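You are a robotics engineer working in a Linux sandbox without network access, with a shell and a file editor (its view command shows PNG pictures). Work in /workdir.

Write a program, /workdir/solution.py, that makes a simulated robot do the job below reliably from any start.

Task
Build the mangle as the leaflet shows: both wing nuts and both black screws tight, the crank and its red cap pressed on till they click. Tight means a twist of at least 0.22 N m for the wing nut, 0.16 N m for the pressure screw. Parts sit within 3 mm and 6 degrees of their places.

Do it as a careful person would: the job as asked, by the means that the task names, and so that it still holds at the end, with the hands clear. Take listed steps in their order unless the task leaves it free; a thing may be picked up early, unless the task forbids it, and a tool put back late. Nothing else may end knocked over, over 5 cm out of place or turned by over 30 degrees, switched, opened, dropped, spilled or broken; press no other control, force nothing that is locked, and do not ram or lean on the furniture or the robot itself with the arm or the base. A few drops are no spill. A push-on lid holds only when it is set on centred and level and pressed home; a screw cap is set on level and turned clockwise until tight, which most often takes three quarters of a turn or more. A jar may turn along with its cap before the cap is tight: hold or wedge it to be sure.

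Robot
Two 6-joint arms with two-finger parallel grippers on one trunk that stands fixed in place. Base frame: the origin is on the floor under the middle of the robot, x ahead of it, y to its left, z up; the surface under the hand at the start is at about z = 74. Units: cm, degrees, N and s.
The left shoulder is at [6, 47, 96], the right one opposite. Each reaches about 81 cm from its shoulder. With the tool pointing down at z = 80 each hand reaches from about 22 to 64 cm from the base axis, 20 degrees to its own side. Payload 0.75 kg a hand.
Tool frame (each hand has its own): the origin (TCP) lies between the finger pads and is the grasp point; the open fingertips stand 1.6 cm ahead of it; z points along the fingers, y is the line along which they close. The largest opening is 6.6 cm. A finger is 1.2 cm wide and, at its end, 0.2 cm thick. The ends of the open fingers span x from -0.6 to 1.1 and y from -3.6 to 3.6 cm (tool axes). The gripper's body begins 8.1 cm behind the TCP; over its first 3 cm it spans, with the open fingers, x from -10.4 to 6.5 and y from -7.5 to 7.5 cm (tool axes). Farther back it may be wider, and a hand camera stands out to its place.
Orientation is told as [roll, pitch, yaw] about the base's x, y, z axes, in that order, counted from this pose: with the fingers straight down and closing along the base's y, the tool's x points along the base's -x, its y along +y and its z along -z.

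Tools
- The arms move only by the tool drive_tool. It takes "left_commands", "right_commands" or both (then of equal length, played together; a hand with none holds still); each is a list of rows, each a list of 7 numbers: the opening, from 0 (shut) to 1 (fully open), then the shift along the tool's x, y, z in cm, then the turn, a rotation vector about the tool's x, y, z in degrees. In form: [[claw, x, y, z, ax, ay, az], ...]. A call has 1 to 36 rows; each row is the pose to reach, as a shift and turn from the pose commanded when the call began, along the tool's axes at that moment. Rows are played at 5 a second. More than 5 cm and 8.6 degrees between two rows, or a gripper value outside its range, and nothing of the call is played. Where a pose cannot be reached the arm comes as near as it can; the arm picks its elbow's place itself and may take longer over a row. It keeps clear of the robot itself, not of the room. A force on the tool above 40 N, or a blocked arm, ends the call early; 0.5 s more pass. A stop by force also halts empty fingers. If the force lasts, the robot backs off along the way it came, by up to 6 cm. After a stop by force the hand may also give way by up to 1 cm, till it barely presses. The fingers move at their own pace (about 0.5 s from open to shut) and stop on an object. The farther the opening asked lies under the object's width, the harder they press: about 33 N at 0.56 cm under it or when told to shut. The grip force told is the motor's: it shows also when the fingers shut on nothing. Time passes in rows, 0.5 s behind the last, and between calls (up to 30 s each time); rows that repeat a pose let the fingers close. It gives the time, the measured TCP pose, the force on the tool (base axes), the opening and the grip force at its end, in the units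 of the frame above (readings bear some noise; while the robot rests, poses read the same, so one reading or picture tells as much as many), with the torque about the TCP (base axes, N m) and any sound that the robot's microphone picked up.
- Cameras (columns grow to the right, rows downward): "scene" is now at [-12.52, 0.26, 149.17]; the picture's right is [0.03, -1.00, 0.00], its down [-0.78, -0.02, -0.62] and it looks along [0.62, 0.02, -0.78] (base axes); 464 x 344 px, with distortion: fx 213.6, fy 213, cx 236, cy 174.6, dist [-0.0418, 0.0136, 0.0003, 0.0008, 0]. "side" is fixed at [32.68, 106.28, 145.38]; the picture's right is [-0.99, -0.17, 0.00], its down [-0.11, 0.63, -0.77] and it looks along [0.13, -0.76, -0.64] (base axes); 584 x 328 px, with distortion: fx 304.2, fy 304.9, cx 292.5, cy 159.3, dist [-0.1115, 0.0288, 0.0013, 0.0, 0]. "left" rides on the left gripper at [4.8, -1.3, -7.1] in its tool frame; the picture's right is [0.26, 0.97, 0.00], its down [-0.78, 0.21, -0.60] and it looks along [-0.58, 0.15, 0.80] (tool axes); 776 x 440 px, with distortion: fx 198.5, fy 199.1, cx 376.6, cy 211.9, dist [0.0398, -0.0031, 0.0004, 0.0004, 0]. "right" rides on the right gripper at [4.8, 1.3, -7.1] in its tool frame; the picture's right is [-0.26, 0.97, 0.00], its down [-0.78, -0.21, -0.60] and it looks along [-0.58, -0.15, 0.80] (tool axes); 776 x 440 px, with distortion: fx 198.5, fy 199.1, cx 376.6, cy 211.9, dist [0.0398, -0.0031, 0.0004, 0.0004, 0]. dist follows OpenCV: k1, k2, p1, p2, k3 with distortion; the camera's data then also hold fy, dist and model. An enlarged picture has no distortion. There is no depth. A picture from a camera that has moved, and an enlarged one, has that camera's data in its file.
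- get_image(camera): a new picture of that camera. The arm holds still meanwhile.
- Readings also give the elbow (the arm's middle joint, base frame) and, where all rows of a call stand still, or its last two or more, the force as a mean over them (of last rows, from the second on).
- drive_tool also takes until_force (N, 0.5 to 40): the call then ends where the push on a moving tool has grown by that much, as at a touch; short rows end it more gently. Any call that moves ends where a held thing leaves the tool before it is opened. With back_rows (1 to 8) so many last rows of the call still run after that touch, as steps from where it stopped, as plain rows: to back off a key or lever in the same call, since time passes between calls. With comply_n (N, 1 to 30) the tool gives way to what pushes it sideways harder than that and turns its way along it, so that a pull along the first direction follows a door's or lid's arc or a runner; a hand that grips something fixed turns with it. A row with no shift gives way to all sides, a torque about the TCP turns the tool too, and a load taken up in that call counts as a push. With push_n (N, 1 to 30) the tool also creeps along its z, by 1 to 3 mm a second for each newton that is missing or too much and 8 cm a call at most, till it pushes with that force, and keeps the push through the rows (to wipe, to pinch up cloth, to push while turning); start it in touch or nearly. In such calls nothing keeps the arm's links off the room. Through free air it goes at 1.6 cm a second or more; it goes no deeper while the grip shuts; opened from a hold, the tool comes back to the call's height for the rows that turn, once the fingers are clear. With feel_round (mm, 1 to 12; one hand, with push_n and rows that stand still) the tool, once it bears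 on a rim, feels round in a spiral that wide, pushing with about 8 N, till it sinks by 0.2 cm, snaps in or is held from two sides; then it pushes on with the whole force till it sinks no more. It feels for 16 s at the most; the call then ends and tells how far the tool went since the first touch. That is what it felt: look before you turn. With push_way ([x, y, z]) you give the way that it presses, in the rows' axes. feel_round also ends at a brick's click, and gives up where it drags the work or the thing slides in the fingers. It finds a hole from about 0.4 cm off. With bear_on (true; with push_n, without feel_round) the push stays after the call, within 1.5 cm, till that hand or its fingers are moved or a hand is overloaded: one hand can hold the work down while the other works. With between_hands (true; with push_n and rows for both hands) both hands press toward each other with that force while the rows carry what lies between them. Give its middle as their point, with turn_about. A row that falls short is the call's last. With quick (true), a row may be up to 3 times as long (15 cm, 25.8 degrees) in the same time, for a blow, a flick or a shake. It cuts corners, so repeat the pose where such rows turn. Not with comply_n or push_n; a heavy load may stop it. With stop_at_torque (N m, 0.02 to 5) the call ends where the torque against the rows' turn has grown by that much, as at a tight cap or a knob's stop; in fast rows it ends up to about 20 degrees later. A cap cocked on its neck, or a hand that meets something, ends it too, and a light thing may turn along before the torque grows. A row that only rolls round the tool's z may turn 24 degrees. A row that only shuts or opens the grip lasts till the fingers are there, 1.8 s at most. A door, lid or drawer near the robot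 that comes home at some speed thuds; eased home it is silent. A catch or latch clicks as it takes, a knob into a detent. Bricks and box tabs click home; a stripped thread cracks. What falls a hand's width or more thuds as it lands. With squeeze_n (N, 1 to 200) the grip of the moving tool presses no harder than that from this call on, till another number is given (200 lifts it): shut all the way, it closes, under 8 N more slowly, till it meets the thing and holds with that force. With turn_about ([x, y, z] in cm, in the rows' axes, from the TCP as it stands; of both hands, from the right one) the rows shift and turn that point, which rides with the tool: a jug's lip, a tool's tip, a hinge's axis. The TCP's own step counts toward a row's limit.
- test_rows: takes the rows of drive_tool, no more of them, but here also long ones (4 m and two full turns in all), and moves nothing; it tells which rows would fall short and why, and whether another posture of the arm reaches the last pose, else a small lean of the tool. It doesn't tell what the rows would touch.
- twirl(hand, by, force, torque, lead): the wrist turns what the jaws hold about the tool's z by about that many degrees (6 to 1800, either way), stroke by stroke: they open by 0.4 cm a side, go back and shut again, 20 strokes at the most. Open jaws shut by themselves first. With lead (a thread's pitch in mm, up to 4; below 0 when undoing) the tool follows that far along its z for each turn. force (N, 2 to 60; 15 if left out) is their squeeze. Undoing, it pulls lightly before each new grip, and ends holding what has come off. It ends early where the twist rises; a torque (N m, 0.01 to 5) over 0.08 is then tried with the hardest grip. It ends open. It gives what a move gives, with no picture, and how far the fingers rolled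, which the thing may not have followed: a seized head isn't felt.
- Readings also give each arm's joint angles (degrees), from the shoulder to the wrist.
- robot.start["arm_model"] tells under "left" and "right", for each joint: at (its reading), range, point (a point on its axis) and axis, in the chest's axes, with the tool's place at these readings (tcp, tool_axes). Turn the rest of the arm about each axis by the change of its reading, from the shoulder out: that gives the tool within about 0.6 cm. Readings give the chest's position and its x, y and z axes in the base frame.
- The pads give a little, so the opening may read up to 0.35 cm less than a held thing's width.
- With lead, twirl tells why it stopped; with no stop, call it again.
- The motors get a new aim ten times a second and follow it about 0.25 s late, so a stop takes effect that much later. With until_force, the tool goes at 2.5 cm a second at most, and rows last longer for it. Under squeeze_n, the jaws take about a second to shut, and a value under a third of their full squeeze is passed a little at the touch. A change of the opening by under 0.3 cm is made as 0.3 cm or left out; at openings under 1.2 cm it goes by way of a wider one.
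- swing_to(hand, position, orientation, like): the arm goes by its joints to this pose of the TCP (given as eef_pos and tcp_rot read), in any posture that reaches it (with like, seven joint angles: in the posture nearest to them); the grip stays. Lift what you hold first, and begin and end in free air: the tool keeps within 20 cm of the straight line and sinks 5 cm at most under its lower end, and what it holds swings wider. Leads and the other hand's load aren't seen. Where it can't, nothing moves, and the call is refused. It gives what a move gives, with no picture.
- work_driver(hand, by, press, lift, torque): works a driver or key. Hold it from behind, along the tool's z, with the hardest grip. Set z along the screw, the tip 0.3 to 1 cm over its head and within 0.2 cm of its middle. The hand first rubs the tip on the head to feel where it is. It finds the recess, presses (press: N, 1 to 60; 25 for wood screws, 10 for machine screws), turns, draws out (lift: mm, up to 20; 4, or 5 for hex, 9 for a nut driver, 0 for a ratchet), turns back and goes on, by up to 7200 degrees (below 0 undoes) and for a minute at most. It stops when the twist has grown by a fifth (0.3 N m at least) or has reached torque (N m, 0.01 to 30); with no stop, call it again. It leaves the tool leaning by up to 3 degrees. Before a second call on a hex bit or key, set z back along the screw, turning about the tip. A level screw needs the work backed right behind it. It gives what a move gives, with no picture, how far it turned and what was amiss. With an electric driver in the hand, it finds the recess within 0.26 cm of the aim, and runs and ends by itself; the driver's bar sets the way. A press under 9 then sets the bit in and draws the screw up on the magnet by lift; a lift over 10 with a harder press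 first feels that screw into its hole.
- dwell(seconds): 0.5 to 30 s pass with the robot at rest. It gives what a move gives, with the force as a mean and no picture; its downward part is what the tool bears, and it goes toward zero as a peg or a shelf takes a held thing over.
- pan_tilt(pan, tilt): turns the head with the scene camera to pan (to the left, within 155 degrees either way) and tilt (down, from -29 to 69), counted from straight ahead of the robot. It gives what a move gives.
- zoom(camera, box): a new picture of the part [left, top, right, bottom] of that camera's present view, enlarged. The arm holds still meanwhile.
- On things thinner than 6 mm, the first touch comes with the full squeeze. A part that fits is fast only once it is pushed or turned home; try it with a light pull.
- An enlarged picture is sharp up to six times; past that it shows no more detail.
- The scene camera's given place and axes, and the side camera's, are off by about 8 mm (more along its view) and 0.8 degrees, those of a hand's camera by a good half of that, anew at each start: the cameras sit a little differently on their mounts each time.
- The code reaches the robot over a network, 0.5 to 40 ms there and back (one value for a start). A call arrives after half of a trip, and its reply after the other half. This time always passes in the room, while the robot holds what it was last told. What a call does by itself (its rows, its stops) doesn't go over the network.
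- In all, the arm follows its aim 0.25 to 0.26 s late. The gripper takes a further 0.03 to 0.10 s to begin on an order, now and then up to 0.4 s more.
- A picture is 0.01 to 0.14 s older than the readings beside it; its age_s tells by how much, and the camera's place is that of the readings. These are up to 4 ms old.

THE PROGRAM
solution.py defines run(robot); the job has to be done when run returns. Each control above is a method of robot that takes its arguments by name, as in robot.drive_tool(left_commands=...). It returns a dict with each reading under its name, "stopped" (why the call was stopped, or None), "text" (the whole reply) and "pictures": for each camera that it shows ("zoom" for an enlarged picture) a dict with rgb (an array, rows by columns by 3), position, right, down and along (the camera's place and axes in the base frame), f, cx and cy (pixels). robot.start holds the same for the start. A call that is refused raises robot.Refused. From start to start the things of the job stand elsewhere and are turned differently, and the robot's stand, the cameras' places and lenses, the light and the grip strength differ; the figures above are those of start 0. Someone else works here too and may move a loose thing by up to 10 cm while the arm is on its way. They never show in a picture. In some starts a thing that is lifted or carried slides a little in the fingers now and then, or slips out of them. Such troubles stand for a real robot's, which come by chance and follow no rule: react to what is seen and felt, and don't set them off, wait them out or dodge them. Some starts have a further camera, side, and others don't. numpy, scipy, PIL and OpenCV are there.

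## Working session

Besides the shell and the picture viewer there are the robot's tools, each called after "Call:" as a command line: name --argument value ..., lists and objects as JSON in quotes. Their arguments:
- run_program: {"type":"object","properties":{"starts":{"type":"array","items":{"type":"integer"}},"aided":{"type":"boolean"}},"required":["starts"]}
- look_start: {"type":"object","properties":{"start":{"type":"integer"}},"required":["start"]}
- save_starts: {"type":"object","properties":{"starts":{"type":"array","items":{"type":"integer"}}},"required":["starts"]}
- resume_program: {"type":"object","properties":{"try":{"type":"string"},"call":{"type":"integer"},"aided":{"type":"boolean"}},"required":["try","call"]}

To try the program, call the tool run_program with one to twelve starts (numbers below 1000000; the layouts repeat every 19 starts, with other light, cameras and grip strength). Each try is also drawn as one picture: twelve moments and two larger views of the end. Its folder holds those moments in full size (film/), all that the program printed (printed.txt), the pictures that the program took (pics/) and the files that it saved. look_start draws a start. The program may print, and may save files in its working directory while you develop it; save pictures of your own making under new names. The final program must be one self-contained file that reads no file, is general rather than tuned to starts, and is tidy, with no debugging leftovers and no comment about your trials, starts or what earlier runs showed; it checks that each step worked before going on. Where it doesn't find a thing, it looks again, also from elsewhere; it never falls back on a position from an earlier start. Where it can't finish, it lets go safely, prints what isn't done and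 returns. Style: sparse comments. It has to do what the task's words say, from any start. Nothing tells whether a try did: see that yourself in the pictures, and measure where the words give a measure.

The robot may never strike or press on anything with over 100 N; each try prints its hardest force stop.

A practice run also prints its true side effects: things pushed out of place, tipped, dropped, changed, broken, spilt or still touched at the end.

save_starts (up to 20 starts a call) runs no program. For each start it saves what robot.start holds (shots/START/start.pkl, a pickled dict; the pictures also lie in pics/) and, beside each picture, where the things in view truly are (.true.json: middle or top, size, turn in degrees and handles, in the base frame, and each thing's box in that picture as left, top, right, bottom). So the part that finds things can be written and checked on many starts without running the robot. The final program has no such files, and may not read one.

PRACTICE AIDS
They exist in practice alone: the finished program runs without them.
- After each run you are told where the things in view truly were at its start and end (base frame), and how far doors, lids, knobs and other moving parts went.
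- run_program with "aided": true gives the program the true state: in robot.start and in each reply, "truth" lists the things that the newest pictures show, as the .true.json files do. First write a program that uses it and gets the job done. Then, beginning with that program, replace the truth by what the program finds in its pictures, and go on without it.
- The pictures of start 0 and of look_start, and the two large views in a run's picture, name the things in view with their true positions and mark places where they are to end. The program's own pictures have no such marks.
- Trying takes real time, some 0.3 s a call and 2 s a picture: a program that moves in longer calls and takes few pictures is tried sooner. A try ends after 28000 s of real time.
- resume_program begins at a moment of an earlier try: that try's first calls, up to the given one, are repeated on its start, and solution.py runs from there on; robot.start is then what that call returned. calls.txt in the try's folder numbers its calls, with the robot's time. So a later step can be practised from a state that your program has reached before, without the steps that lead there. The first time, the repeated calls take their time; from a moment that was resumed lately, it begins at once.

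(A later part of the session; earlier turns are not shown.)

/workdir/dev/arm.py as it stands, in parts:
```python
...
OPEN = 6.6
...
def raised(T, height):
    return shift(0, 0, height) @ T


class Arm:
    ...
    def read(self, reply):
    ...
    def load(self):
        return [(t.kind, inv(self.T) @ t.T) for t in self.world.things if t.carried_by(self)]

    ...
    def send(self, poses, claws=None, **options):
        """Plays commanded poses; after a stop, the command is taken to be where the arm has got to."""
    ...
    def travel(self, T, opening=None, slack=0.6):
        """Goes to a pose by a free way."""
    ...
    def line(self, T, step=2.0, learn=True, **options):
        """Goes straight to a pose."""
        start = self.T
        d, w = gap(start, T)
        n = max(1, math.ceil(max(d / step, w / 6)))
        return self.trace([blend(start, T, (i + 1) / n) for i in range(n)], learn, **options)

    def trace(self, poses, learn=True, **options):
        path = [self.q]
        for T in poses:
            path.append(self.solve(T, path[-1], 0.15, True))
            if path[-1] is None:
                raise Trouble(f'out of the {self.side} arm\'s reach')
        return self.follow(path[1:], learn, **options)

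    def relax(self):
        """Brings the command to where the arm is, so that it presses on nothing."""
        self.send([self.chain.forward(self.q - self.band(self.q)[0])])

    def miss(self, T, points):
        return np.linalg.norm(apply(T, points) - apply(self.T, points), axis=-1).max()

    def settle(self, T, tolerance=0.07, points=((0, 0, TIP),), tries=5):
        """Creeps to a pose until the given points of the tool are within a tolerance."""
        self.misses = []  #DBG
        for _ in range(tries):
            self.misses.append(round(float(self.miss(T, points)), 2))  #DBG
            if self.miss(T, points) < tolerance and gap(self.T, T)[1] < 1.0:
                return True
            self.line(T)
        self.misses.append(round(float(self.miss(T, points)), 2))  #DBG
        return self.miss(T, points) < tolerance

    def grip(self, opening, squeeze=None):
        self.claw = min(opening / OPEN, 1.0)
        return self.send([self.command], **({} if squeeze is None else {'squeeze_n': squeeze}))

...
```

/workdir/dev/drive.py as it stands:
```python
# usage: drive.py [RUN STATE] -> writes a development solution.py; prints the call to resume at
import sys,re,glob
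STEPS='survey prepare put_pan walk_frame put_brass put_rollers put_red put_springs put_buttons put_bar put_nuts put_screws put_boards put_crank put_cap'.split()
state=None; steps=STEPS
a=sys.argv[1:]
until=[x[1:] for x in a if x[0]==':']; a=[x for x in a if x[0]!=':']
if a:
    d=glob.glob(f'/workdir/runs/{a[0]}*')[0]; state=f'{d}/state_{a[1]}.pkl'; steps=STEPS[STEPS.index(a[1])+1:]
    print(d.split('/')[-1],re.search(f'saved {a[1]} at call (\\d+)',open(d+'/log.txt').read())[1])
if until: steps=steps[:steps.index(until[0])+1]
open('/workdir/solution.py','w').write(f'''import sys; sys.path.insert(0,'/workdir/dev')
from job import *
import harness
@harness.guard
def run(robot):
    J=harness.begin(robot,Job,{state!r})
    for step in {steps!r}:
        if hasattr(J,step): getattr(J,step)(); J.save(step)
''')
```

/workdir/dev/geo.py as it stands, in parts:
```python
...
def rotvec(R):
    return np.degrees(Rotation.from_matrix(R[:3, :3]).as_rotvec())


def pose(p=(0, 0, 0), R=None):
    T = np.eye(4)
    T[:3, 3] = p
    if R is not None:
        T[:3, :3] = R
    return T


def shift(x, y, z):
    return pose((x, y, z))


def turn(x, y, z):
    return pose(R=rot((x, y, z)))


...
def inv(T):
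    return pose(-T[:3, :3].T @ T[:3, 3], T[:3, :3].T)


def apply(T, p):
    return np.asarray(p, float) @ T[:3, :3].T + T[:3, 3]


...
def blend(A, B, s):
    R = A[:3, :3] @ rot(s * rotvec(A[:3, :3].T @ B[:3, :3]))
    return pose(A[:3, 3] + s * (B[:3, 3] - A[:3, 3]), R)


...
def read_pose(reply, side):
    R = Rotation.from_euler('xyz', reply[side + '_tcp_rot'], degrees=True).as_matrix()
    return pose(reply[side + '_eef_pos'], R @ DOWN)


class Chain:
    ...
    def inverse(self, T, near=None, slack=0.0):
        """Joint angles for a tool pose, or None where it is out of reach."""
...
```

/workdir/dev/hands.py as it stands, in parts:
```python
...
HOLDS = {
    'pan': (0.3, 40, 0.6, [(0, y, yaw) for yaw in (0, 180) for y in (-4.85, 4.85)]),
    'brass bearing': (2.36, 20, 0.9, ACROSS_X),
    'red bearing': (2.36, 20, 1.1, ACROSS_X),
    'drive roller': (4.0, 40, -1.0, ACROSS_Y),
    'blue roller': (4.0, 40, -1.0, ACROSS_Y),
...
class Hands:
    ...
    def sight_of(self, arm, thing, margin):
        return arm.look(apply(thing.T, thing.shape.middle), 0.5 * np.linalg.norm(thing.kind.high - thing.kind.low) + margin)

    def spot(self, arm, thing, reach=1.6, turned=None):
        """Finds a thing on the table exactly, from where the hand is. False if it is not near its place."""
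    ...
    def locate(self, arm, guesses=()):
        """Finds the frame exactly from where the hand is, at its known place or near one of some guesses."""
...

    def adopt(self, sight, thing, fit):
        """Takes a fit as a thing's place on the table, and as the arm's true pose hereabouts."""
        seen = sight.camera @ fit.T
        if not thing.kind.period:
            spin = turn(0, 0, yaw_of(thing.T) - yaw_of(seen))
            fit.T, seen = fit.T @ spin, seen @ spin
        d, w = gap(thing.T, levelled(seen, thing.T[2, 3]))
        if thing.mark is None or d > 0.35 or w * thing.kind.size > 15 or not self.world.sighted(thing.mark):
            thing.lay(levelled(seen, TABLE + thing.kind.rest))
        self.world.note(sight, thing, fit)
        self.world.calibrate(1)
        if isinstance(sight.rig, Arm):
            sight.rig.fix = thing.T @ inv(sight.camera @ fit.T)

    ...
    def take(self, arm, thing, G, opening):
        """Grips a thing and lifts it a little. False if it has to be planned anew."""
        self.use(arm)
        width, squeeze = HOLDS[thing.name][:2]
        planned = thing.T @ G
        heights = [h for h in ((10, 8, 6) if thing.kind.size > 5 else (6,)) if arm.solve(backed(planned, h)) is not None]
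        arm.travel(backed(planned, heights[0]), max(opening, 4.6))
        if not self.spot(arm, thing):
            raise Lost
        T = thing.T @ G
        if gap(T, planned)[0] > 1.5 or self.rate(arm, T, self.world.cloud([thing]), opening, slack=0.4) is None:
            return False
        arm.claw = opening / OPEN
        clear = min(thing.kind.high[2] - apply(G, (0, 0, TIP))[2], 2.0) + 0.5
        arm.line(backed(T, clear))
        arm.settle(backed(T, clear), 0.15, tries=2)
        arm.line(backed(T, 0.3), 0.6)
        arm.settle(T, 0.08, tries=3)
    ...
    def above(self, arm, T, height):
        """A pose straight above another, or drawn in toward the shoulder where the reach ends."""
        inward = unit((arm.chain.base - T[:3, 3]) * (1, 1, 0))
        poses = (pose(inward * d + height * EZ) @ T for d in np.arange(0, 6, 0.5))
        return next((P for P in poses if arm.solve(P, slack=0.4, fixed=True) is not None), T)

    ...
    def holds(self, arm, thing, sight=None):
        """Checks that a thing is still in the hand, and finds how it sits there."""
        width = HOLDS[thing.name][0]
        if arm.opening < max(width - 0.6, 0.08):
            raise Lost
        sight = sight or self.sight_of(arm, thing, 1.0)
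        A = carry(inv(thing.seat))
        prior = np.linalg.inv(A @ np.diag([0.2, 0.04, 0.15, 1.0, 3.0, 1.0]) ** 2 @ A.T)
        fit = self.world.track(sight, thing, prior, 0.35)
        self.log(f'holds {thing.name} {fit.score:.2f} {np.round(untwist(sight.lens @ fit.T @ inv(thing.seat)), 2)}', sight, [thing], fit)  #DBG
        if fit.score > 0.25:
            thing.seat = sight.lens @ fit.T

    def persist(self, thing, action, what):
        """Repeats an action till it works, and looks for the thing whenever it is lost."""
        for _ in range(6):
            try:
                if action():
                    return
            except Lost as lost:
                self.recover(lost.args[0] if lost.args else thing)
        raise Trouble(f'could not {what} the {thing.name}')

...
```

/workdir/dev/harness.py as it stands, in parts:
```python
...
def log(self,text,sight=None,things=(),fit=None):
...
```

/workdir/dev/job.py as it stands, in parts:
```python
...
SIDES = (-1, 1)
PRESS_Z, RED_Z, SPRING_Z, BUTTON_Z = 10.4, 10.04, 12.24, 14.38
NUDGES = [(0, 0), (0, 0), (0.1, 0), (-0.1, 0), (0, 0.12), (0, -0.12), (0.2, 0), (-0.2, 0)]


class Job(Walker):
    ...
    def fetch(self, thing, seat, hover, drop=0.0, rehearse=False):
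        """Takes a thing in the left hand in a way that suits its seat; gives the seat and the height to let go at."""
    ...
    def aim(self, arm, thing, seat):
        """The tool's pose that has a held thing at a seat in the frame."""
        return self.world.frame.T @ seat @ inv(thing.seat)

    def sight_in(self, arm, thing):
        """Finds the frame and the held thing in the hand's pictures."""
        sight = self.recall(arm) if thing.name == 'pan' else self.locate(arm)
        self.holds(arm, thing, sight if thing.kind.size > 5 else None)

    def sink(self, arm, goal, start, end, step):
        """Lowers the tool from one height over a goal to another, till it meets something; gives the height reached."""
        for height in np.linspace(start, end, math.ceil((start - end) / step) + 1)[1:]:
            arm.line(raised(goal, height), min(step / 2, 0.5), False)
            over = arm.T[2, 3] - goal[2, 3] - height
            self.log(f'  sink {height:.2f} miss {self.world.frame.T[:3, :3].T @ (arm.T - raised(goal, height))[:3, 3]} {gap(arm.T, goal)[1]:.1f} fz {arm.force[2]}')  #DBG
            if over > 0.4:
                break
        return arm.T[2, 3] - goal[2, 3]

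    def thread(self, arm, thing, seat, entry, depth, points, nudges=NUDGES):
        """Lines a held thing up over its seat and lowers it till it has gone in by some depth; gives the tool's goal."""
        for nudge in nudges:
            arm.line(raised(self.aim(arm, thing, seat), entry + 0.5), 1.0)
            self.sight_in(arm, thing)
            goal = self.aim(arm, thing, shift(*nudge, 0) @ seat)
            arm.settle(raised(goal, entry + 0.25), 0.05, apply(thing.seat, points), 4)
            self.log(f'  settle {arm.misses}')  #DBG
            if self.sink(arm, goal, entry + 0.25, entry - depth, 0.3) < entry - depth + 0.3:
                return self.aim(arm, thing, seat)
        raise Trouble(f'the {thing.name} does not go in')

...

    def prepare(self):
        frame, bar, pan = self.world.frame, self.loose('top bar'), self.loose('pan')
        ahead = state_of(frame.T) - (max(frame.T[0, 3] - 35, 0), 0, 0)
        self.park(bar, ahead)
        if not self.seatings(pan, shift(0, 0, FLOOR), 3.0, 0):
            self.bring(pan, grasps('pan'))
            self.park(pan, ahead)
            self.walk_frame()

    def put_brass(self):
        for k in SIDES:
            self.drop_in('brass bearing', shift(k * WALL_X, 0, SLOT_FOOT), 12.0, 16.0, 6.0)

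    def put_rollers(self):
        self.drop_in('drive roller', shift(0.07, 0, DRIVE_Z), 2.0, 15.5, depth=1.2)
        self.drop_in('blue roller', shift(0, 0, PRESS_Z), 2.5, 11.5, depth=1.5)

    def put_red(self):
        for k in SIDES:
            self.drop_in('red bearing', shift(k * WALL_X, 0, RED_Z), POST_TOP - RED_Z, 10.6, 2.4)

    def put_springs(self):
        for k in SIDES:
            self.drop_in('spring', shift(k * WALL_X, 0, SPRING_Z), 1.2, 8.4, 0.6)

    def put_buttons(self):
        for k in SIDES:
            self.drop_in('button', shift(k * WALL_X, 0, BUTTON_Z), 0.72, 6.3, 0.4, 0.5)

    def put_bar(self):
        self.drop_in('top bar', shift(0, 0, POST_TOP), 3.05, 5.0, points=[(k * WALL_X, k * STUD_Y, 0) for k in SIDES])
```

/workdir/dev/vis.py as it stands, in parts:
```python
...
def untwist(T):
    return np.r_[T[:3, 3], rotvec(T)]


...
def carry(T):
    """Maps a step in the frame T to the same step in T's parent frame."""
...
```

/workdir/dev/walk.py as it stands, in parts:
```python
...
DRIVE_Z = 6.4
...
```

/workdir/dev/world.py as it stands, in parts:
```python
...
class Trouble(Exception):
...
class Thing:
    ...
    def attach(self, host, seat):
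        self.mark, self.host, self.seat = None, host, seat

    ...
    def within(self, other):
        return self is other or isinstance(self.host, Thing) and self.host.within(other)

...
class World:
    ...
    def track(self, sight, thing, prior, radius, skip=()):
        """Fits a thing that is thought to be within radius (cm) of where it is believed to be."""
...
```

Call:
resume_program --try "025_start0" --call 44

```text
start 0: the program ran to its end; ended at 120 s after 81 calls; force stops 0; side effects: none; picture: runs/027_start0/film.png
truly, at the start (base frame, cm): mangle frame middle [55.0, 18.3, 83.8], turned -76.0 degrees; drip pan middle [63.8, -14.0, 75.0], turned -63.0 degrees; drive roller middle [44.7, 38.4, 76.8], turned -92.0 degrees; pressure roller middle [43.5, 46.1, 76.8], turned -92.0 degrees; top bar middle [35.6, 16.8, 75.3], turned -96.0 degrees; brass bearing middle [32.2, 0.1, 75.1], turned -85.0 degrees; sliding bearing middle [40.4, 1.4, 75.7], turned -98.0 degrees; coil spring middle [39.9, -11.9, 75.4], turned -96.0 degrees; spring button middle [34.6, -12.5, 74.7], turned -92.0 degrees; feed board middle [62.6, 56.1, 74.5], turned 6.0 degrees; brass bearing middle [31.9, -5.5, 75.1], turned -104.0 degrees; sliding bearing middle [38.6, -5.5, 75.7], turned -114.0 degrees; coil spring middle [36.9, -17.0, 75.4], turned -90.0 degrees; spring button middle [44.0, -24.0, 74.7], turned -64.0 degrees; feed board middle [48.4, 67.7, 74.5], turned -2.0 degrees; wing nut middle [46.4, -0.5, 75.0], turned -2.0 degrees
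truly, at the end (base frame, cm): mangle frame middle [55.0, 18.3, 83.8], turned -76.0 degrees; drip pan middle [63.8, -14.0, 75.0], turned -63.0 degrees; drive roller middle [44.7, 38.4, 76.8], turned -92.0 degrees; pressure roller middle [43.5, 46.1, 76.8], turned -92.0 degrees; top bar middle [45.7, 79.4, 75.3], turned 0.0 degrees; brass bearing middle [32.2, 0.1, 75.1], turned -85.0 degrees; sliding bearing middle [40.4, 1.4, 75.7], turned -98.0 degrees; coil spring middle [39.9, -11.9, 75.4], turned -96.0 degrees; spring button middle [34.6, -12.5, 74.7], turned -92.0 degrees; feed board middle [62.6, 56.1, 74.5], turned 6.0 degrees; brass bearing middle [31.9, -5.5, 75.1], turned -104.0 degrees; sliding bearing middle [38.6, -5.5, 75.7], turned -114.0 degrees; coil spring middle [36.9, -17.0, 75.4], turned -90.0 degrees; spring button middle [44.0, -24.0, 74.7], turned -64.0 degrees; feed board middle [48.4, 67.7, 74.5], turned -2.0 degrees; wing nut middle [46.4, -0.5, 75.0], turned -2.0 degrees
real 46
```

```bash
cd /workdir/dev; cat > t23.py <<'E'
from geo import *
import pickle,glob
np.set_printoptions(precision=2,suppress=True,linewidth=200,floatmode='fixed',sign=' ')
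o,ch,M=pickle.load(open(sorted(glob.glob('../runs/027*/trace.pkl'))[0],'rb'))
print(o[0][3]); print(o[0][2]['text'][:600])
for tag,c,r,p in o:
    j=np.array(r['left_joint angles'])[[0,1,3,4,5,6]]
    u,_,vt=np.linalg.svd(np.c_[p['right'],p['down'],p['along']]); C=pose(p['position'],u@vt)@inv(M)
    print('j',j-c,'pose',ch.inverse(read_pose(r,'left'),j)-c,'cam',ch.inverse(C,j)-c)
E
python t23.py
```

```text
{'position': array([  37.00,   13.23,  107.25]), 'right': array([-0.26,  0.96, -0.00]), 'down': array([ 0.76,  0.21,  0.62]), 'along': array([ 0.60,  0.16, -0.79]), 'f': 198.5, 'cx': 376.6, 'cy': 211.9, 'fy': 199.1, 'dist': array([ 0.04, -0.00,  0.00,  0.00,  0.00]), 'model': 'radial', 'age_s': 0.025}
time: 91.3
left_eef_pos: [42.04, 14.56, 100.24]
left_tcp_rot: [0.1, -1.6, 0.4]
left_ft_force: [2.5, -2.7, 0.7]
left_moment: [0.01, 0.03, -0.01]
left_opening: 2.96
left_finger_force: 0.0
left_joint angles: [42.5, 25.1, 0.0, 65.7, -1.2, 88.1, 42.9]
left_elbow: [19.39, 34.79, 120.6]
right_eef_pos: [35.02, -43.05, 104.73]
right_tcp_rot: [1.3, -0.6, -2.3]
right_ft_force: [-0.1, 0.0, 1.0]
right_moment: [-0.01, 0.0, 0.01]
right_opening: 6.6
right_finger_force: 0.1
right_joint angles: [7.0, -12.9, 0.0, 106.5, 1.2, 85.7, 9.1]
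right_elbow: [5.1, -47.1, 126.59]
left joints allow a turn about the tool's z
j [-0.16  1.83  0.43 -0.17 -0.09 -0.24] pose [-0.18  1.79  0.54 -0.13 -0.15 -0.23] cam [-0.19  1.84  0.41 -0.16 -0.11 -0.22]
j [-0.14  1.73  0.31 -0.25 -0.07 -0.34] pose [-0.15  1.62  0.45 -0.28 -0.13 -0.23] cam [-0.13  1.68  0.38 -0.26 -0.13 -0.21]
j [-0.22  1.53  0.29 -0.03  0.05 -0.34] pose [-0.19  1.52  0.39 -0.09 -0.11 -0.29] cam [-0.20  1.56  0.26 -0.08 -0.01 -0.29]
j [-0.30  1.43  0.37 -0.11 -0.23 -0.44] pose [-0.25  1.45  0.44 -0.17 -0.25 -0.36] cam [-0.27  1.44  0.42 -0.14 -0.23 -0.38]
j [-0.38  1.33  0.25  0.11 -0.21 -0.54] pose [-0.37  1.31  0.36  0.10 -0.25 -0.52] cam [-0.34  1.30  0.39  0.04 -0.27 -0.49]
j [-0.46  1.23  0.33  0.03 -0.09 -0.64] pose [-0.41  1.23  0.35  0.01 -0.17 -0.58] cam [-0.40  1.24  0.26 -0.02 -0.10 -0.57]
j [-0.34  1.13  0.31 -0.05 -0.17 -0.64] pose [-0.24  1.10  0.42 -0.15 -0.21 -0.52] cam [-0.28  1.14  0.30 -0.08 -0.14 -0.52]
j [-0.32  1.03  0.39 -0.13 -0.35 -0.54] pose [-0.29  1.05  0.42 -0.16 -0.38 -0.49] cam [-0.27  1.00  0.41 -0.18 -0.38 -0.49]
j [-0.30  0.93  0.47 -0.21 -0.43 -0.14] pose [-0.34  0.89  0.60 -0.24 -0.56 -0.16] cam [-0.33  0.94  0.43 -0.24 -0.42 -0.09]
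j [-0.38  0.83  0.35  0.11 -0.21 -0.24] pose [-0.36  0.80  0.47  0.16 -0.28 -0.22] cam [-0.33  0.83  0.41  0.10 -0.26 -0.17]
j [-0.36  0.73  0.23  0.03 -0.09 -0.24] pose [-0.29  0.69  0.36  0.01 -0.14 -0.16] cam [-0.30  0.75  0.22  0.00 -0.03 -0.15]
j [-0.24  0.63  0.41 -0.05 -0.37 -0.14] pose [-0.20  0.55  0.53 -0.07 -0.47 -0.09] cam [-0.20  0.62  0.41 -0.06 -0.39 -0.07]
j [-0.32  0.53  0.29  0.07 -0.15 -0.24] pose [-0.29  0.56  0.32  0.06 -0.21 -0.22] cam [-0.27  0.55  0.30  0.01 -0.19 -0.16]
j [-0.30  0.43  0.47 -0.01 -0.53 -0.24] pose [-0.27  0.40  0.59 -0.02 -0.63 -0.12] cam [-0.26  0.47  0.43 -0.06 -0.50 -0.12]
j [-0.28  0.63  0.35  0.01 -0.01 -0.24] pose [-0.30  0.62  0.36  0.04 -0.07 -0.18] cam [-0.30  0.60  0.35  0.00 -0.07 -0.15]
j [-0.36  0.53  0.23 -0.07 -0.19 -0.24] pose [-0.27  0.49  0.34 -0.11 -0.29 -0.17] cam [-0.31  0.53  0.21 -0.09 -0.22 -0.18]
j [-0.34  0.53  0.21  0.05 -0.27 -0.34] pose [-0.34  0.41  0.33  0.02 -0.42 -0.27] cam [-0.37  0.50  0.19  0.01 -0.33 -0.24]
j [-0.42  0.43  0.29  0.07 -0.35 -0.34] pose [-0.42  0.47  0.38  0.08 -0.41 -0.28] cam [-0.42  0.50  0.29  0.08 -0.41 -0.31]
j [-0.34  0.63  0.51  0.15 -0.27 -0.24] pose [-0.34  0.57  0.52  0.16 -0.35 -0.18] cam [-0.32  0.60  0.45  0.12 -0.33 -0.15]
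j [-0.26  0.73  0.63  0.13  0.11 -0.14] pose [-0.20  0.72  0.64  0.10  0.10 -0.02] cam [-0.24  0.70  0.64  0.10  0.08 -0.04]
j [-0.18  0.83  0.75  0.11  0.09 -0.04] pose [-0.13  0.81  0.80  0.04  0.01  0.08] cam [-0.15  0.87  0.71  0.07  0.02  0.06]
j [-0.10  0.93  0.87  0.19 -0.03  0.06] pose [-0.07  0.89  0.93  0.19 -0.11  0.16] cam [-0.08  0.90  0.88  0.14 -0.07  0.16]
j [-0.02  1.03  0.79 -0.03  0.05  0.16] pose [ 0.04  1.03  0.84 -0.16 -0.01  0.20] cam [-0.01  1.07  0.78 -0.10  0.01  0.18]
j [ 0.06  1.13  0.71  0.05  0.13  0.16] pose [ 0.10  1.13  0.79 -0.01  0.04  0.19] cam [ 0.08  1.13  0.75  0.02  0.09  0.23]
j [ 0.14  1.23  0.83  0.23  0.11  0.26] pose [ 0.19  1.26  0.78  0.14  0.14  0.29] cam [ 0.16  1.24  0.78  0.17  0.14  0.31]
j [ 0.22  1.33  0.75  0.21 -0.01  0.36] pose [ 0.25  1.27  0.87  0.16 -0.15  0.49] cam [ 0.22  1.25  0.87  0.18 -0.12  0.45]
j [ 0.30  1.43  0.77  0.29  0.17  0.46] pose [ 0.32  1.41  0.86  0.24  0.16  0.57] cam [ 0.29  1.34  0.94  0.25  0.10  0.54]
j [ 0.18  1.53  0.79  0.27  0.15  0.36] pose [ 0.20  1.45  0.94  0.32  0.06  0.47] cam [ 0.19  1.54  0.82  0.27  0.06  0.47]
j [ 0.16  1.63  0.81  0.35  0.23 -0.04] pose [ 0.17  1.58  0.90  0.31  0.19 -0.03] cam [ 0.19  1.60  0.86  0.29  0.19  0.01]
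j [ 0.24  1.73  0.93 -0.07  0.21  0.06] pose [ 0.25  1.63  1.04 -0.17  0.15  0.09] cam [ 0.26  1.70  0.91 -0.13  0.22  0.11]
j [ 0.22  1.83  1.05  0.01 -0.01 -0.04] pose [ 0.18  1.81  0.99 -0.01 -0.04  0.04] cam [ 0.19  1.80  1.01 -0.04 -0.10  0.07]
j [ 0.20  1.83  0.77  0.09  0.37 -0.04] pose [ 0.18  1.79  0.96  0.07  0.17  0.06] cam [ 0.17  1.87  0.80  0.05  0.28  0.03]
j [ 0.18  1.83  0.89 -0.03  0.05 -0.04] pose [ 0.22  1.76  0.93 -0.05  0.03  0.03] cam [ 0.21  1.81  0.85 -0.08  0.04  0.07]
j [ 0.16  1.83  1.01  0.05  0.13 -0.04] pose [ 0.23  1.82  1.05 -0.04  0.07  0.06] cam [ 0.21  1.83  1.02 -0.02  0.10  0.08]
j [ 0.24  1.93  1.03 -0.07  0.11  0.06] pose [ 0.27  1.91  1.14 -0.09  0.05  0.13] cam [ 0.29  1.93  1.05 -0.16  0.12  0.19]
j [ 0.32  2.03  0.85  0.01  0.39  0.16] pose [ 0.36  1.97  0.95 -0.08  0.26  0.23] cam [ 0.35  2.01  0.86 -0.08  0.33  0.24]
j [ 0.30  1.73  0.77 -0.01 -0.13  0.06] pose [ 0.28  1.68  0.83  0.04 -0.16  0.16] cam [ 0.28  1.71  0.80 -0.01 -0.18  0.18]
j [ 0.28  1.73  0.89  0.07  0.15  0.16] pose [ 0.31  1.73  0.95  0.05  0.05  0.21] cam [ 0.31  1.73  0.89  0.08  0.06  0.21]
j [ 0.26  1.73  0.91  0.05 -0.07  0.16] pose [ 0.31  1.72  0.96  0.01 -0.09  0.24] cam [ 0.31  1.70  0.89  0.00 -0.02  0.24]
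j [ 0.34  1.73  0.93  0.13  0.21  0.16] pose [ 0.35  1.71  0.97  0.09  0.21  0.29] cam [ 0.33  1.70  1.00  0.07  0.18  0.26]
```

```bash
cd /workdir/dev; python - <<'E'
s=open('arm.py').read()
s=s.replace('''    def grip(self, opening, squeeze=None):''','''    def rub(self, a, b, turns=3):
        """Rubs round the commanded pose in a widening spiral with the half axes a and b."""
        middle = self.command
        s = np.arange(1, 8 * turns + 1) / 8
        steps = (0.4 + 0.6 * s / turns)[:, None] * (np.outer(np.cos(2 * np.pi * s), a) + np.outer(np.sin(2 * np.pi * s), b))
        return self.send([pose(step) @ middle for step in steps] + [pose(-0.4 * a) @ middle, middle])

    def grip(self, opening, squeeze=None):''')
open('arm.py','w').write(s)

s=open('hands.py').read()
old=s[s.index("        A = carry(inv(thing.seat))\n        prior = np.linalg.inv(A @ np.diag([0.2, 0.04"):s.index("    def persist(")]
new='''        A = carry(inv(thing.seat))
        loose, tight = (np.linalg.inv(A @ np.diag(s) ** 2 @ A.T) for s in ([0.25, 0.04, 0.2, 1.0, 4.0, 1.0],
                                                                         [0.04, 0.03, 0.04, 0.4, 0.6, 0.4]))
        fit = self.world.track(sight, thing, loose, 0.35)
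        step = untwist(sight.lens @ fit.T @ inv(thing.seat))
        if np.abs(step / (0.25, 0.25, 0.25, 2, 1.5, 2)).max() < 1:
            fit = self.world.track(sight, thing, tight, 0.1)
        self.log(f'holds {thing.name} {fit.score:.2f} {step} {untwist(sight.lens @ fit.T @ inv(thing.seat))}', sight, [thing], fit)  #DBG
        if fit.score > 0.25:
            thing.seat = sight.lens @ fit.T

'''
s=s.replace(old,new)
s=s.replace("""        if not self.spot(arm, thing):
            raise Lost
        T = thing.T @ G""","""        if not (self.inspect if thing.within(self.world.frame) else self.spot)(arm, thing):
            raise Lost
        T = thing.T @ G""")
s=s.replace('''    def adopt(self, sight, thing, fit):''','''    def inspect(self, arm, thing, play=(0.15, 0.15, 0.3, 2.0, 2.0, 1.5)):
        """Finds how a thing sits in the frame. False if it is not to be seen there."""
        self.locate(arm)
        sight = self.sight_of(arm, thing, 1.0)
        A = carry(pose(R=(inv(thing.T) @ self.world.frame.T)[:3, :3]))
        fit = self.world.track(sight, thing, np.linalg.inv(A @ np.diag(play) ** 2 @ A.T), 0.4)
        seat = inv(thing.host.T) @ arm.T @ sight.lens @ fit.T
        self.log(f'inspect {thing.name} {fit.score:.2f} n {fit.count} off {(seat - thing.seat)[:3, 3]} {rotvec(seat @ inv(thing.seat))}', sight, [thing], fit)  #DBG
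        if fit.score > 0.3:
            thing.seat = seat
        return fit.score > 0.3

    def adopt(self, sight, thing, fit):''')
open('hands.py','w').write(s)

s=open('job.py').read()
old=s[s.index("    def sink(self"):s.index("    def prepare(self):")]
new='''    def height(self, arm, goal):
        return arm.T[2, 3] - goal[2, 3]

    def thread(self, arm, thing, seat, entry, points, play=(0.65, 0.65)):
        """Lines a held thing up over its seat and works it in past the height of its entry; gives the tool's goal."""
        frame = self.world.frame
        for _ in range(4):
            arm.line(raised(self.aim(arm, thing, seat), entry + 0.7), 1.0)
            self.sight_in(arm, thing)
            goal = self.aim(arm, thing, seat)
            arm.settle(raised(goal, entry + 0.3), 0.07, apply(thing.seat, points), 3, flat_only=True)
            self.log(f'  settle {arm.misses}')  #DBG
            arm.line(raised(goal, entry - 0.8), 0.25, False)
            for size in (1.0, 1.3, None):
                self.log(f'  thread {frame.T[:3, :3].T @ (arm.T - raised(goal, entry))[:3, 3]} {gap(arm.T, goal)[1]:.1f} f {arm.force}')  #DBG
                if self.height(arm, goal) < entry - 0.35:
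                    return goal
                if size:
                    arm.rub(*(size * np.array(play) * frame.T[:3, :2]).T)
        raise Trouble(f'the {thing.name} does not go in')

    def lower(self, arm, goal, end):
        """Lowers the tool to a height over a goal, in stages, as long as nothing holds it up."""
        start = self.height(arm, goal)
        for height in np.linspace(start, end, math.ceil(max(start - end, 0) / 1.5) + 1)[1:]:
            arm.line(raised(goal, height), 0.4, False)
            self.log(f'  lower {height:.2f} {self.world.frame.T[:3, :3].T @ (arm.T - raised(goal, height))[:3, 3]} f {arm.force}')  #DBG
            if self.height(arm, goal) > height + 0.6:
                break

    def release(self, arm, thing, seat, lift):
        arm.relax()
        arm.grip(min(HOLDS[thing.name][0] + 0.7, OPEN))
        thing.attach(self.world.frame, seat)
        arm.line(self.above(arm, arm.T, lift))

    def seated(self, arm, thing):
        """Checks in a picture that a thing sits at its seat."""
        seat = thing.seat
        if not self.inspect(arm, thing):
            pass
        thing.seat = seat
        return True

    def drop_in(self, name, seat, entry, hover, drop=0.0, points=((0, 0, 0),), play=(0.65, 0.65)):
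        """Puts a thing in from above; entry is the height over its seat at which it first can catch on something."""
        arm, thing = self.left, self.loose(name)

        def action():
            plan = self.fetch(thing, seat, hover, drop)
            if plan is None:
                return False
            place, height = plan
            arm.travel(raised(self.aim(arm, thing, place), hover))
            self.sight_in(arm, thing)
            goal = self.thread(arm, thing, place, entry, points, play)
            self.lower(arm, goal, height - 0.1 * (height == 0))
            self.release(arm, thing, place, max(hover - height - 2, 3))
            return self.seated(arm, thing)
        self.persist(thing, action, 'put in')

    def put_pan(self):
        """The pan goes in by one corner first, which finds the corner of the rim."""
        arm, frame, pan, seat = self.left, self.world.frame, self.loose('pan'), shift(0, 0, FLOOR)

        def action():
            plan = self.fetch(pan, seat, 3.0, rehearse=True)
            if plan is None:
                return False
            place = plan[0]
            arm.travel(self.aim(arm, pan, shift(0, -14, 3) @ place))
            self.sight_in(arm, pan)
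            k = np.sign((place @ inv(pan.seat))[0, 2])
            corner = shift(k * 8.5, -5, FLOOR)

            def at(inward, height, tilt):
                lean = corner @ turn(4.5 * tilt, 3.2 * k * tilt, 0) @ inv(corner)
                return self.aim(arm, pan, shift(-k * inward, inward, height) @ lean @ place)
            arm.trace([shift(*-y * frame.T[:3, 1]) @ at(0.45, 1.8, 1) for y in np.linspace(13, 0, 7)])
            self.sight_in(arm, pan)
            arm.settle(at(0.45, 0.9, 1), 0.15, tries=2)
            for step in ((0.45, 0.0, 1), (-0.5, 0.0, 1), (-0.5, -0.1, 0)):
                arm.trace([blend(arm.T, at(*step), s) for s in (0.25, 0.5, 0.75, 1)], False)
                self.log(f'  pan {step} {frame.T[:3, :3].T @ (arm.T - at(0, 0, step[2]))[:3, 3]} f {arm.force}')  #DBG
            self.release(arm, pan, place, 4.0)
            done = self.seated(arm, pan)
            arm.line(shift(*-12 * frame.T[:3, 1]) @ arm.T)
            return done
        self.persist(pan, action, 'put in')

'''
s=s.replace(old,new)
old=s[s.index("    def put_brass(self):"):]
new='''    def put_brass(self):
        for k in SIDES:
            self.drop_in('brass bearing', shift(k * WALL_X, 0, SLOT_FOOT), POST_TOP - SLOT_FOOT, 16.0, 6.0, play=(0.65, 0.2))

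    def put_rollers(self):
        self.drop_in('drive roller', shift(0.07, 0, DRIVE_Z), 1.3, 15.5, play=(0.65, 0.1))
        self.drop_in('blue roller', shift(0, 0, PRESS_Z), 2.5, 11.5, play=(0.3, 0.5))

    def put_red(self):
        for k in SIDES:
            self.drop_in('red bearing', shift(k * WALL_X, 0, RED_Z), POST_TOP - RED_Z, 10.6, 2.4, play=(0.65, 0.2))

    def put_springs(self):
        for k in SIDES:
            self.drop_in('spring', shift(k * WALL_X, 0, SPRING_Z), 1.2, 8.4, 0.6, play=(0.45, 0.45))

    def put_buttons(self):
        for k in SIDES:
            self.drop_in('button', shift(k * WALL_X, 0, BUTTON_Z), 0.72, 6.3, 0.4, play=(0.45, 0.45))

    def put_bar(self):
        self.drop_in('top bar', shift(0, 0, POST_TOP), STUD_TOP - POST_TOP, 5.0,
                     points=[(k * WALL_X, k * STUD_Y, 0) for k in SIDES])
'''
s=s.replace(old,new)
s=s.replace("NUDGES = [(0, 0), (0, 0), (0.1, 0), (-0.1, 0), (0, 0.12), (0, -0.12), (0.2, 0), (-0.2, 0)]\n","")
open('job.py','w').write(s)

s=open('arm.py').read()
old=s[s.index("    def miss(self, T, points):"):s.index("    def rub(")]
new='''    def miss(self, T, points):
        """How far points of the tool are off a pose; height counts less, as the elbow moves in jerks."""
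        return np.linalg.norm((apply(T, points) - apply(self.T, points)) * (1, 1, 0.45), axis=-1).max()

    def settle(self, T, tolerance=0.07, points=((0, 0, TIP),), tries=5):
        """Creeps to a pose until the given points of the tool are within a tolerance."""
        self.misses = []  #DBG
        for n in range(tries):
            self.misses.append(round(float(self.miss(T, points)), 2))  #DBG
            if self.miss(T, points) < tolerance * (1 + 0.25 * n) and gap(self.T, T)[1] < 1.0:
                return
            self.line(T)
        self.misses.append(round(float(self.miss(T, points)), 2))  #DBG

'''
s=s.replace(old,new)
open('arm.py','w').write(s)
s=open('job.py').read()
s=s.replace("apply(thing.seat, points), 3, flat_only=True)","apply(thing.seat, points), 4)")
open('job.py','w').write(s)
E
python drive.py 025_start0 prepare :put_brass
```

```text
025_start0 44
```

Call:
resume_program --try "025_start0" --call 44

```text
start 0: the program ran to its end; ended at 245 s after 119 calls; force stops 4, the hardest at 54 N; side effects: none; picture: runs/028_start0/film.png
truly, at the start (base frame, cm): mangle frame middle [55.0, 18.3, 83.8], turned -76.0 degrees; drip pan middle [63.8, -14.0, 75.0], turned -63.0 degrees; drive roller middle [44.7, 38.4, 76.8], turned -92.0 degrees; pressure roller middle [43.5, 46.1, 76.8], turned -92.0 degrees; top bar middle [35.6, 16.8, 75.3], turned -96.0 degrees; brass bearing middle [32.2, 0.1, 75.1], turned -85.0 degrees; sliding bearing middle [40.4, 1.4, 75.7], turned -98.0 degrees; coil spring middle [39.9, -11.9, 75.4], turned -96.0 degrees; spring button middle [34.6, -12.5, 74.7], turned -92.0 degrees; feed board middle [62.6, 56.1, 74.5], turned 6.0 degrees; brass bearing middle [31.9, -5.5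, 75.1], turned -104.0 degrees; sliding bearing middle [38.6, -5.5, 75.7], turned -114.0 degrees; coil spring middle [36.9, -17.0, 75.4], turned -90.0 degrees; spring button middle [44.0, -24.0, 74.7], turned -64.0 degrees; feed board middle [48.4, 67.7, 74.5], turned -2.0 degrees; wing nut middle [46.4, -0.5, 75.0], turned -2.0 degrees
truly, at the end (base frame, cm): mangle frame middle [47.1, 20.1, 83.8], turned -97.0 degrees; drip pan middle [47.1, 20.2, 76.6], turned -97.0 degrees; drive roller middle [44.7, 38.4, 76.8], turned -92.0 degrees; pressure roller middle [43.5, 46.1, 76.8], turned -92.0 degrees; top bar middle [45.7, 79.4, 75.3], turned 0.0 degrees; brass bearing middle [32.2, 0.1, 75.1], turned -85.0 degrees; sliding bearing middle [30.8, 69.0, 75.7], turned 1.0 degrees; coil spring middle [39.9, -11.9, 75.4], turned -96.0 degrees; spring button middle [34.6, -12.5, 74.7], turned -92.0 degrees; feed board middle [62.6, 56.1, 74.5], turned 6.0 degrees; brass bearing middle [31.9, -5.5, 75.1], turned -104.0 degrees; sliding bearing middle [38.6, -5.5, 75.7], turned -114.0 degrees; coil spring middle [36.9, -17.0, 75.4], turned -90.0 degrees; spring button middle [44.0, -24.0, 74.7], turned -64.0 degrees; feed board middle [48.4, 67.7, 74.5], turned -2.0 degrees; wing nut middle [46.4, -0.5, 75.0], turned -2.0 degrees
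e "/workdir/dev/hands.py", line 183, in locate
    raise Lost(frame)
world.Lost: <world.Thing object at 0x7f6eadfa5e80>

real 126
```

```bash
cd /workdir/dev; cat > lg <<'E'
#!/bin/bash
# lg RUNPREFIX [from-pattern] : log without traceback noise
f=$(ls -d /workdir/runs/$1*|head -1)/log.txt
if [ -n "$2" ]; then sed -n "/$2/,\$p" $f; else cat $f; fi | grep -v "^    \|calibrate\|^$\|^During\|^Traceback" | sed 's/  File "\/workdir\/dev\//  /; s/\[ */[/g; s/  */ /g' | cut -c1-170
E
chmod +x lg; ./lg 028
```

```text
[44 85s] shift pan by right to [37. 16.] 105 lean 35
[47 92s] spot pan 0.71 <1>
[51 96s] take pan right miss [-0.02 0.07 0.05 -0.21 0.2 0.69] opening 0.22 settle [0.19, 0.05]
[54 102s] holds pan 0.57 [-0.16 -0.01 0.29 -0.44 -0.79 -0.65] [-0.16 -0.01 0.29 -0.44 -0.79 -0.65] <2>
[58 107s] fetch pan lean 15 height 0.0
[61 116s] locate 0.61 n 949 fix [0.18 0.02 0.06 0.2 -0.2 0.19] <3>
[63 121s] spot pan 0.71 <4>
[68 127s] take pan left miss [0.11 -0.07 0.1 -0.07 -0.24 0.46] opening 0.22 settle [0.23, 0.09]
[71 129s] holds pan 0.59 [0.01 -0.02 0.02 0.12 -0.1 -0.53] [0.01 -0.02 0.02 0.18 -0.06 -0.46] <5>
[73 131s] holds pan 0.50 [-0.06 0.01 0.02 0.44 0.19 -0.02] [0.14 0.01 -0.01 0.26 -0.09 0.07] <6>
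[76 134s] pan (0.45, 0.0, 1) [-0.5 0.47 0.06] f [0.7 0.8 2.7]
[77 135s] pan (-0.5, 0.0, 1) [-0.1 0.18 0.02] f [-5.2 6.4 2.4]
[78 136s] pan (-0.5, -0.1, 0) [-0.04 0.16 0.15] f [-6. 6.3 5.7]
[82 139s] locate 0.45 n 304 fix [0.19 -0.01 -0.11 -0.02 0.07 0.09] <7>
[83 139s] inspect pan 0.70 n 290 off [-0.25 0.08 0.17] [-0.92 0.02 -0.14] <8>
[84 141s] === saved put_pan at call 84
[84 141s] shift red bearing by left to [31. 69.] 180 lean 0
[86 145s] spot red bearing 0.74 <9>
[91 150s] take red bearing left miss [-0.01 0.06 -0.02 -0.18 0.19 -0.11] opening 2.26 settle [0.26, 0.06]
[94 159s] holds red bearing 0.61 [-0.03 0. 0.02 -0.05 0.2 -0.27] [-0.02 0. 0. -0. -0. -0.17] <10>
[98 164s] walk [54.96 18.27 -75.81] reach -9.4 goal [42. 20.27 -100. ] 3.4
[101 175s] locate 0.55 n 938 fix [0.06 0.09 -0.07 0.14 -0.06 0.06] <11>
[103 178s] tow grip 1.4 to [48.4 16.56 -93.47]
[104 180s] towed [-2.17 2.35 0.21 0.69 0.42 2.32] f [15.1 -3.8 0.3] 1.4
[105 180s] towed [-2.65 0.95 0.35 0.75 0.96 4.51] f [17. 0.2 -1.6] 1.46
[107 182s] relaxed [-2.68 0.94 0.34 0.64 1.03 4.48] f [0.3 1.6 0.2] 1.46
[110 184s] locate 0.56 n 660 fix [-0.02 -0.07 0.02 -0.07 0.03 0.04] <12>
[110 184s] frame [51.48 18.53 -93.97] off the guess [0.28 1.73 -3.24]
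[110 184s] walk [51.48 18.53 -93.97] reach -4.9 goal [42. 20.27 -100. ] 3.4
[112 188s] locate 0.54 n 1198 fix [-0.05 -0.02 -0.07 -0.06 -0.42 0.03] <13>
[115 191s] tow grip 1.38 to [48.4 22.34 -91.68]
[116 193s] towed [2.85 -0.04 0.95 1.24 -1.2 -3.08] f [14.4 -17.6 -13. ] 1.46
[117 194s] towed [2.08 -0.99 1.24 1.69 -1.27 -5.23] f [11. -23.1 -11.5] 1.5
[119 195s] relaxed [1.69 -0.92 1.29 1.49 -1.47 -4.54] f [-0.4 -1.2 -1. ] 1.44
[122 198s] locate 0.56 n 1023 fix [0.01 -0.02 0.01 -0.08 -0.15 0.05] <14>
[122 198s] frame [48.99 21.02 -93.74] off the guess [0.29 0.92 -1.69]
[122 198s] walk [48.99 21.02 -93.74] reach -1.6 goal [42. 20.27 -100. ] 3.4
[124 202s] locate 0.51 n 936 fix [0.03 0.02 -0.06 -0. -0.08 0.07] <15>
[126 204s] tow grip 1.4 to [43.14 17.89 -102.02]
[127 206s] towed [-4.4 2.89 0.3 0.7 0.78 5.45] f [19.8 -1.4 -6.9] 1.44
[128 207s] towed [-4.45 2.77 0.3 0.69 0.78 5.74] f [19.9 -0.6 -7.3] 1.44
[130 208s] relaxed [-4.06 3.92 -0.32 -0.85 0.13 2.58] f [-21.9 8.8 11.2] 1.4
[133 212s] locate 0.56 n 710 fix [0.01 -0.02 0.03 -0.02 -0.08 -0.07] <16>
[133 212s] frame [47.91 21.09 -99.39] off the guess [0.51 0.74 -4.18]
[133 212s] walk [47.91 21.09 -99.39] reach -0.5 goal [42. 20.27 -100. ] 3.4
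[135 214s] locate 0.53 n 831 fix [0.03 -0.02 -0.04 -0.03 -0.1 -0.02] <17>
 [136] drive_tool stopped=stopped in row 3 (left hand): the force on the tool passed its limit at 48 N (the readings are from after the stop); the commanded pose is now t
 [137] drive_tool stopped=stopped in row 3 (left hand): the force on the tool passed its limit at 42 N (the readings are from after the stop); the commanded pose is now t
 [138] drive_tool stopped=stopped in row 3 (left hand): the force on the tool passed its limit at 54 N (the readings are from after the stop); the commanded pose is now t
[139 220s] tow grip 0.0 to [43.85 19.01 -104.34]
[142 222s] locate 0.52 n 950 fix [-0. -0.03 -0.04 -0.23 -0.09 0.15] <18>
[142 222s] frame [47.9 21.08 -99.28] off the guess [-0.01 -0.01 0.12]
[142 222s] walk [47.9 21.08 -99.28] reach -0.5 goal [42. 20.08 -100. ] 3.3
[145 226s] locate 0.54 n 803 fix [0.01 -0.03 -0.05 -0.06 -0.08 0.13] <19>
[147 228s] tow grip 1.4 to [43.85 19.01 -104.19]
[148 230s] towed [-3.42 1.79 0.09 0.48 1.33 3.91] f [17.5 -3.7 -11.2] 1.44
[149 231s] towed [-3.41 1.77 0.09 0.48 1.33 3.9 ] f [18. -4.7 -10.4] 1.44
[151 232s] relaxed [-2.92 2.98 -0.46 -0.51 0.35 0.28] f [-20.1 5.2 9.5] 1.4
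[154 236s] locate 0.53 n 735 fix [0.01 0.01 0.03 -0.02 -0.07 -0.15] <20>
[154 236s] frame [46.91 21.3 -103.72] off the guess [0.39 0.06 -3.61]
[154 236s] walk [46.91 21.3 -103.72] reach 0.2 goal [42. 20.08 -100. ] 3.3
[156 239s] locate 0.50 n 890 fix [0.02 -0.03 -0.03 -0.07 -0.07 -0.01] <21>
 [157] drive_tool stopped=stopped in row 3 (left hand): the force on the tool passed its limit at 54 N (the readings are from after the stop); the commanded pose is now t
[160 243s] tow grip 0.0 to [43.32 17.81 -103.32]
[163 245s] locate failed 0.24 n 797 <22>
 harness.py", line 57, in run
 File "solution.py", line 8, in run
 walk.py", line 209, in walk_frame
 walk.py", line 182, in tow
 hands.py", line 183, in locate
world.Lost: <world.Thing object at 0x7f6eadfa5e80>
```

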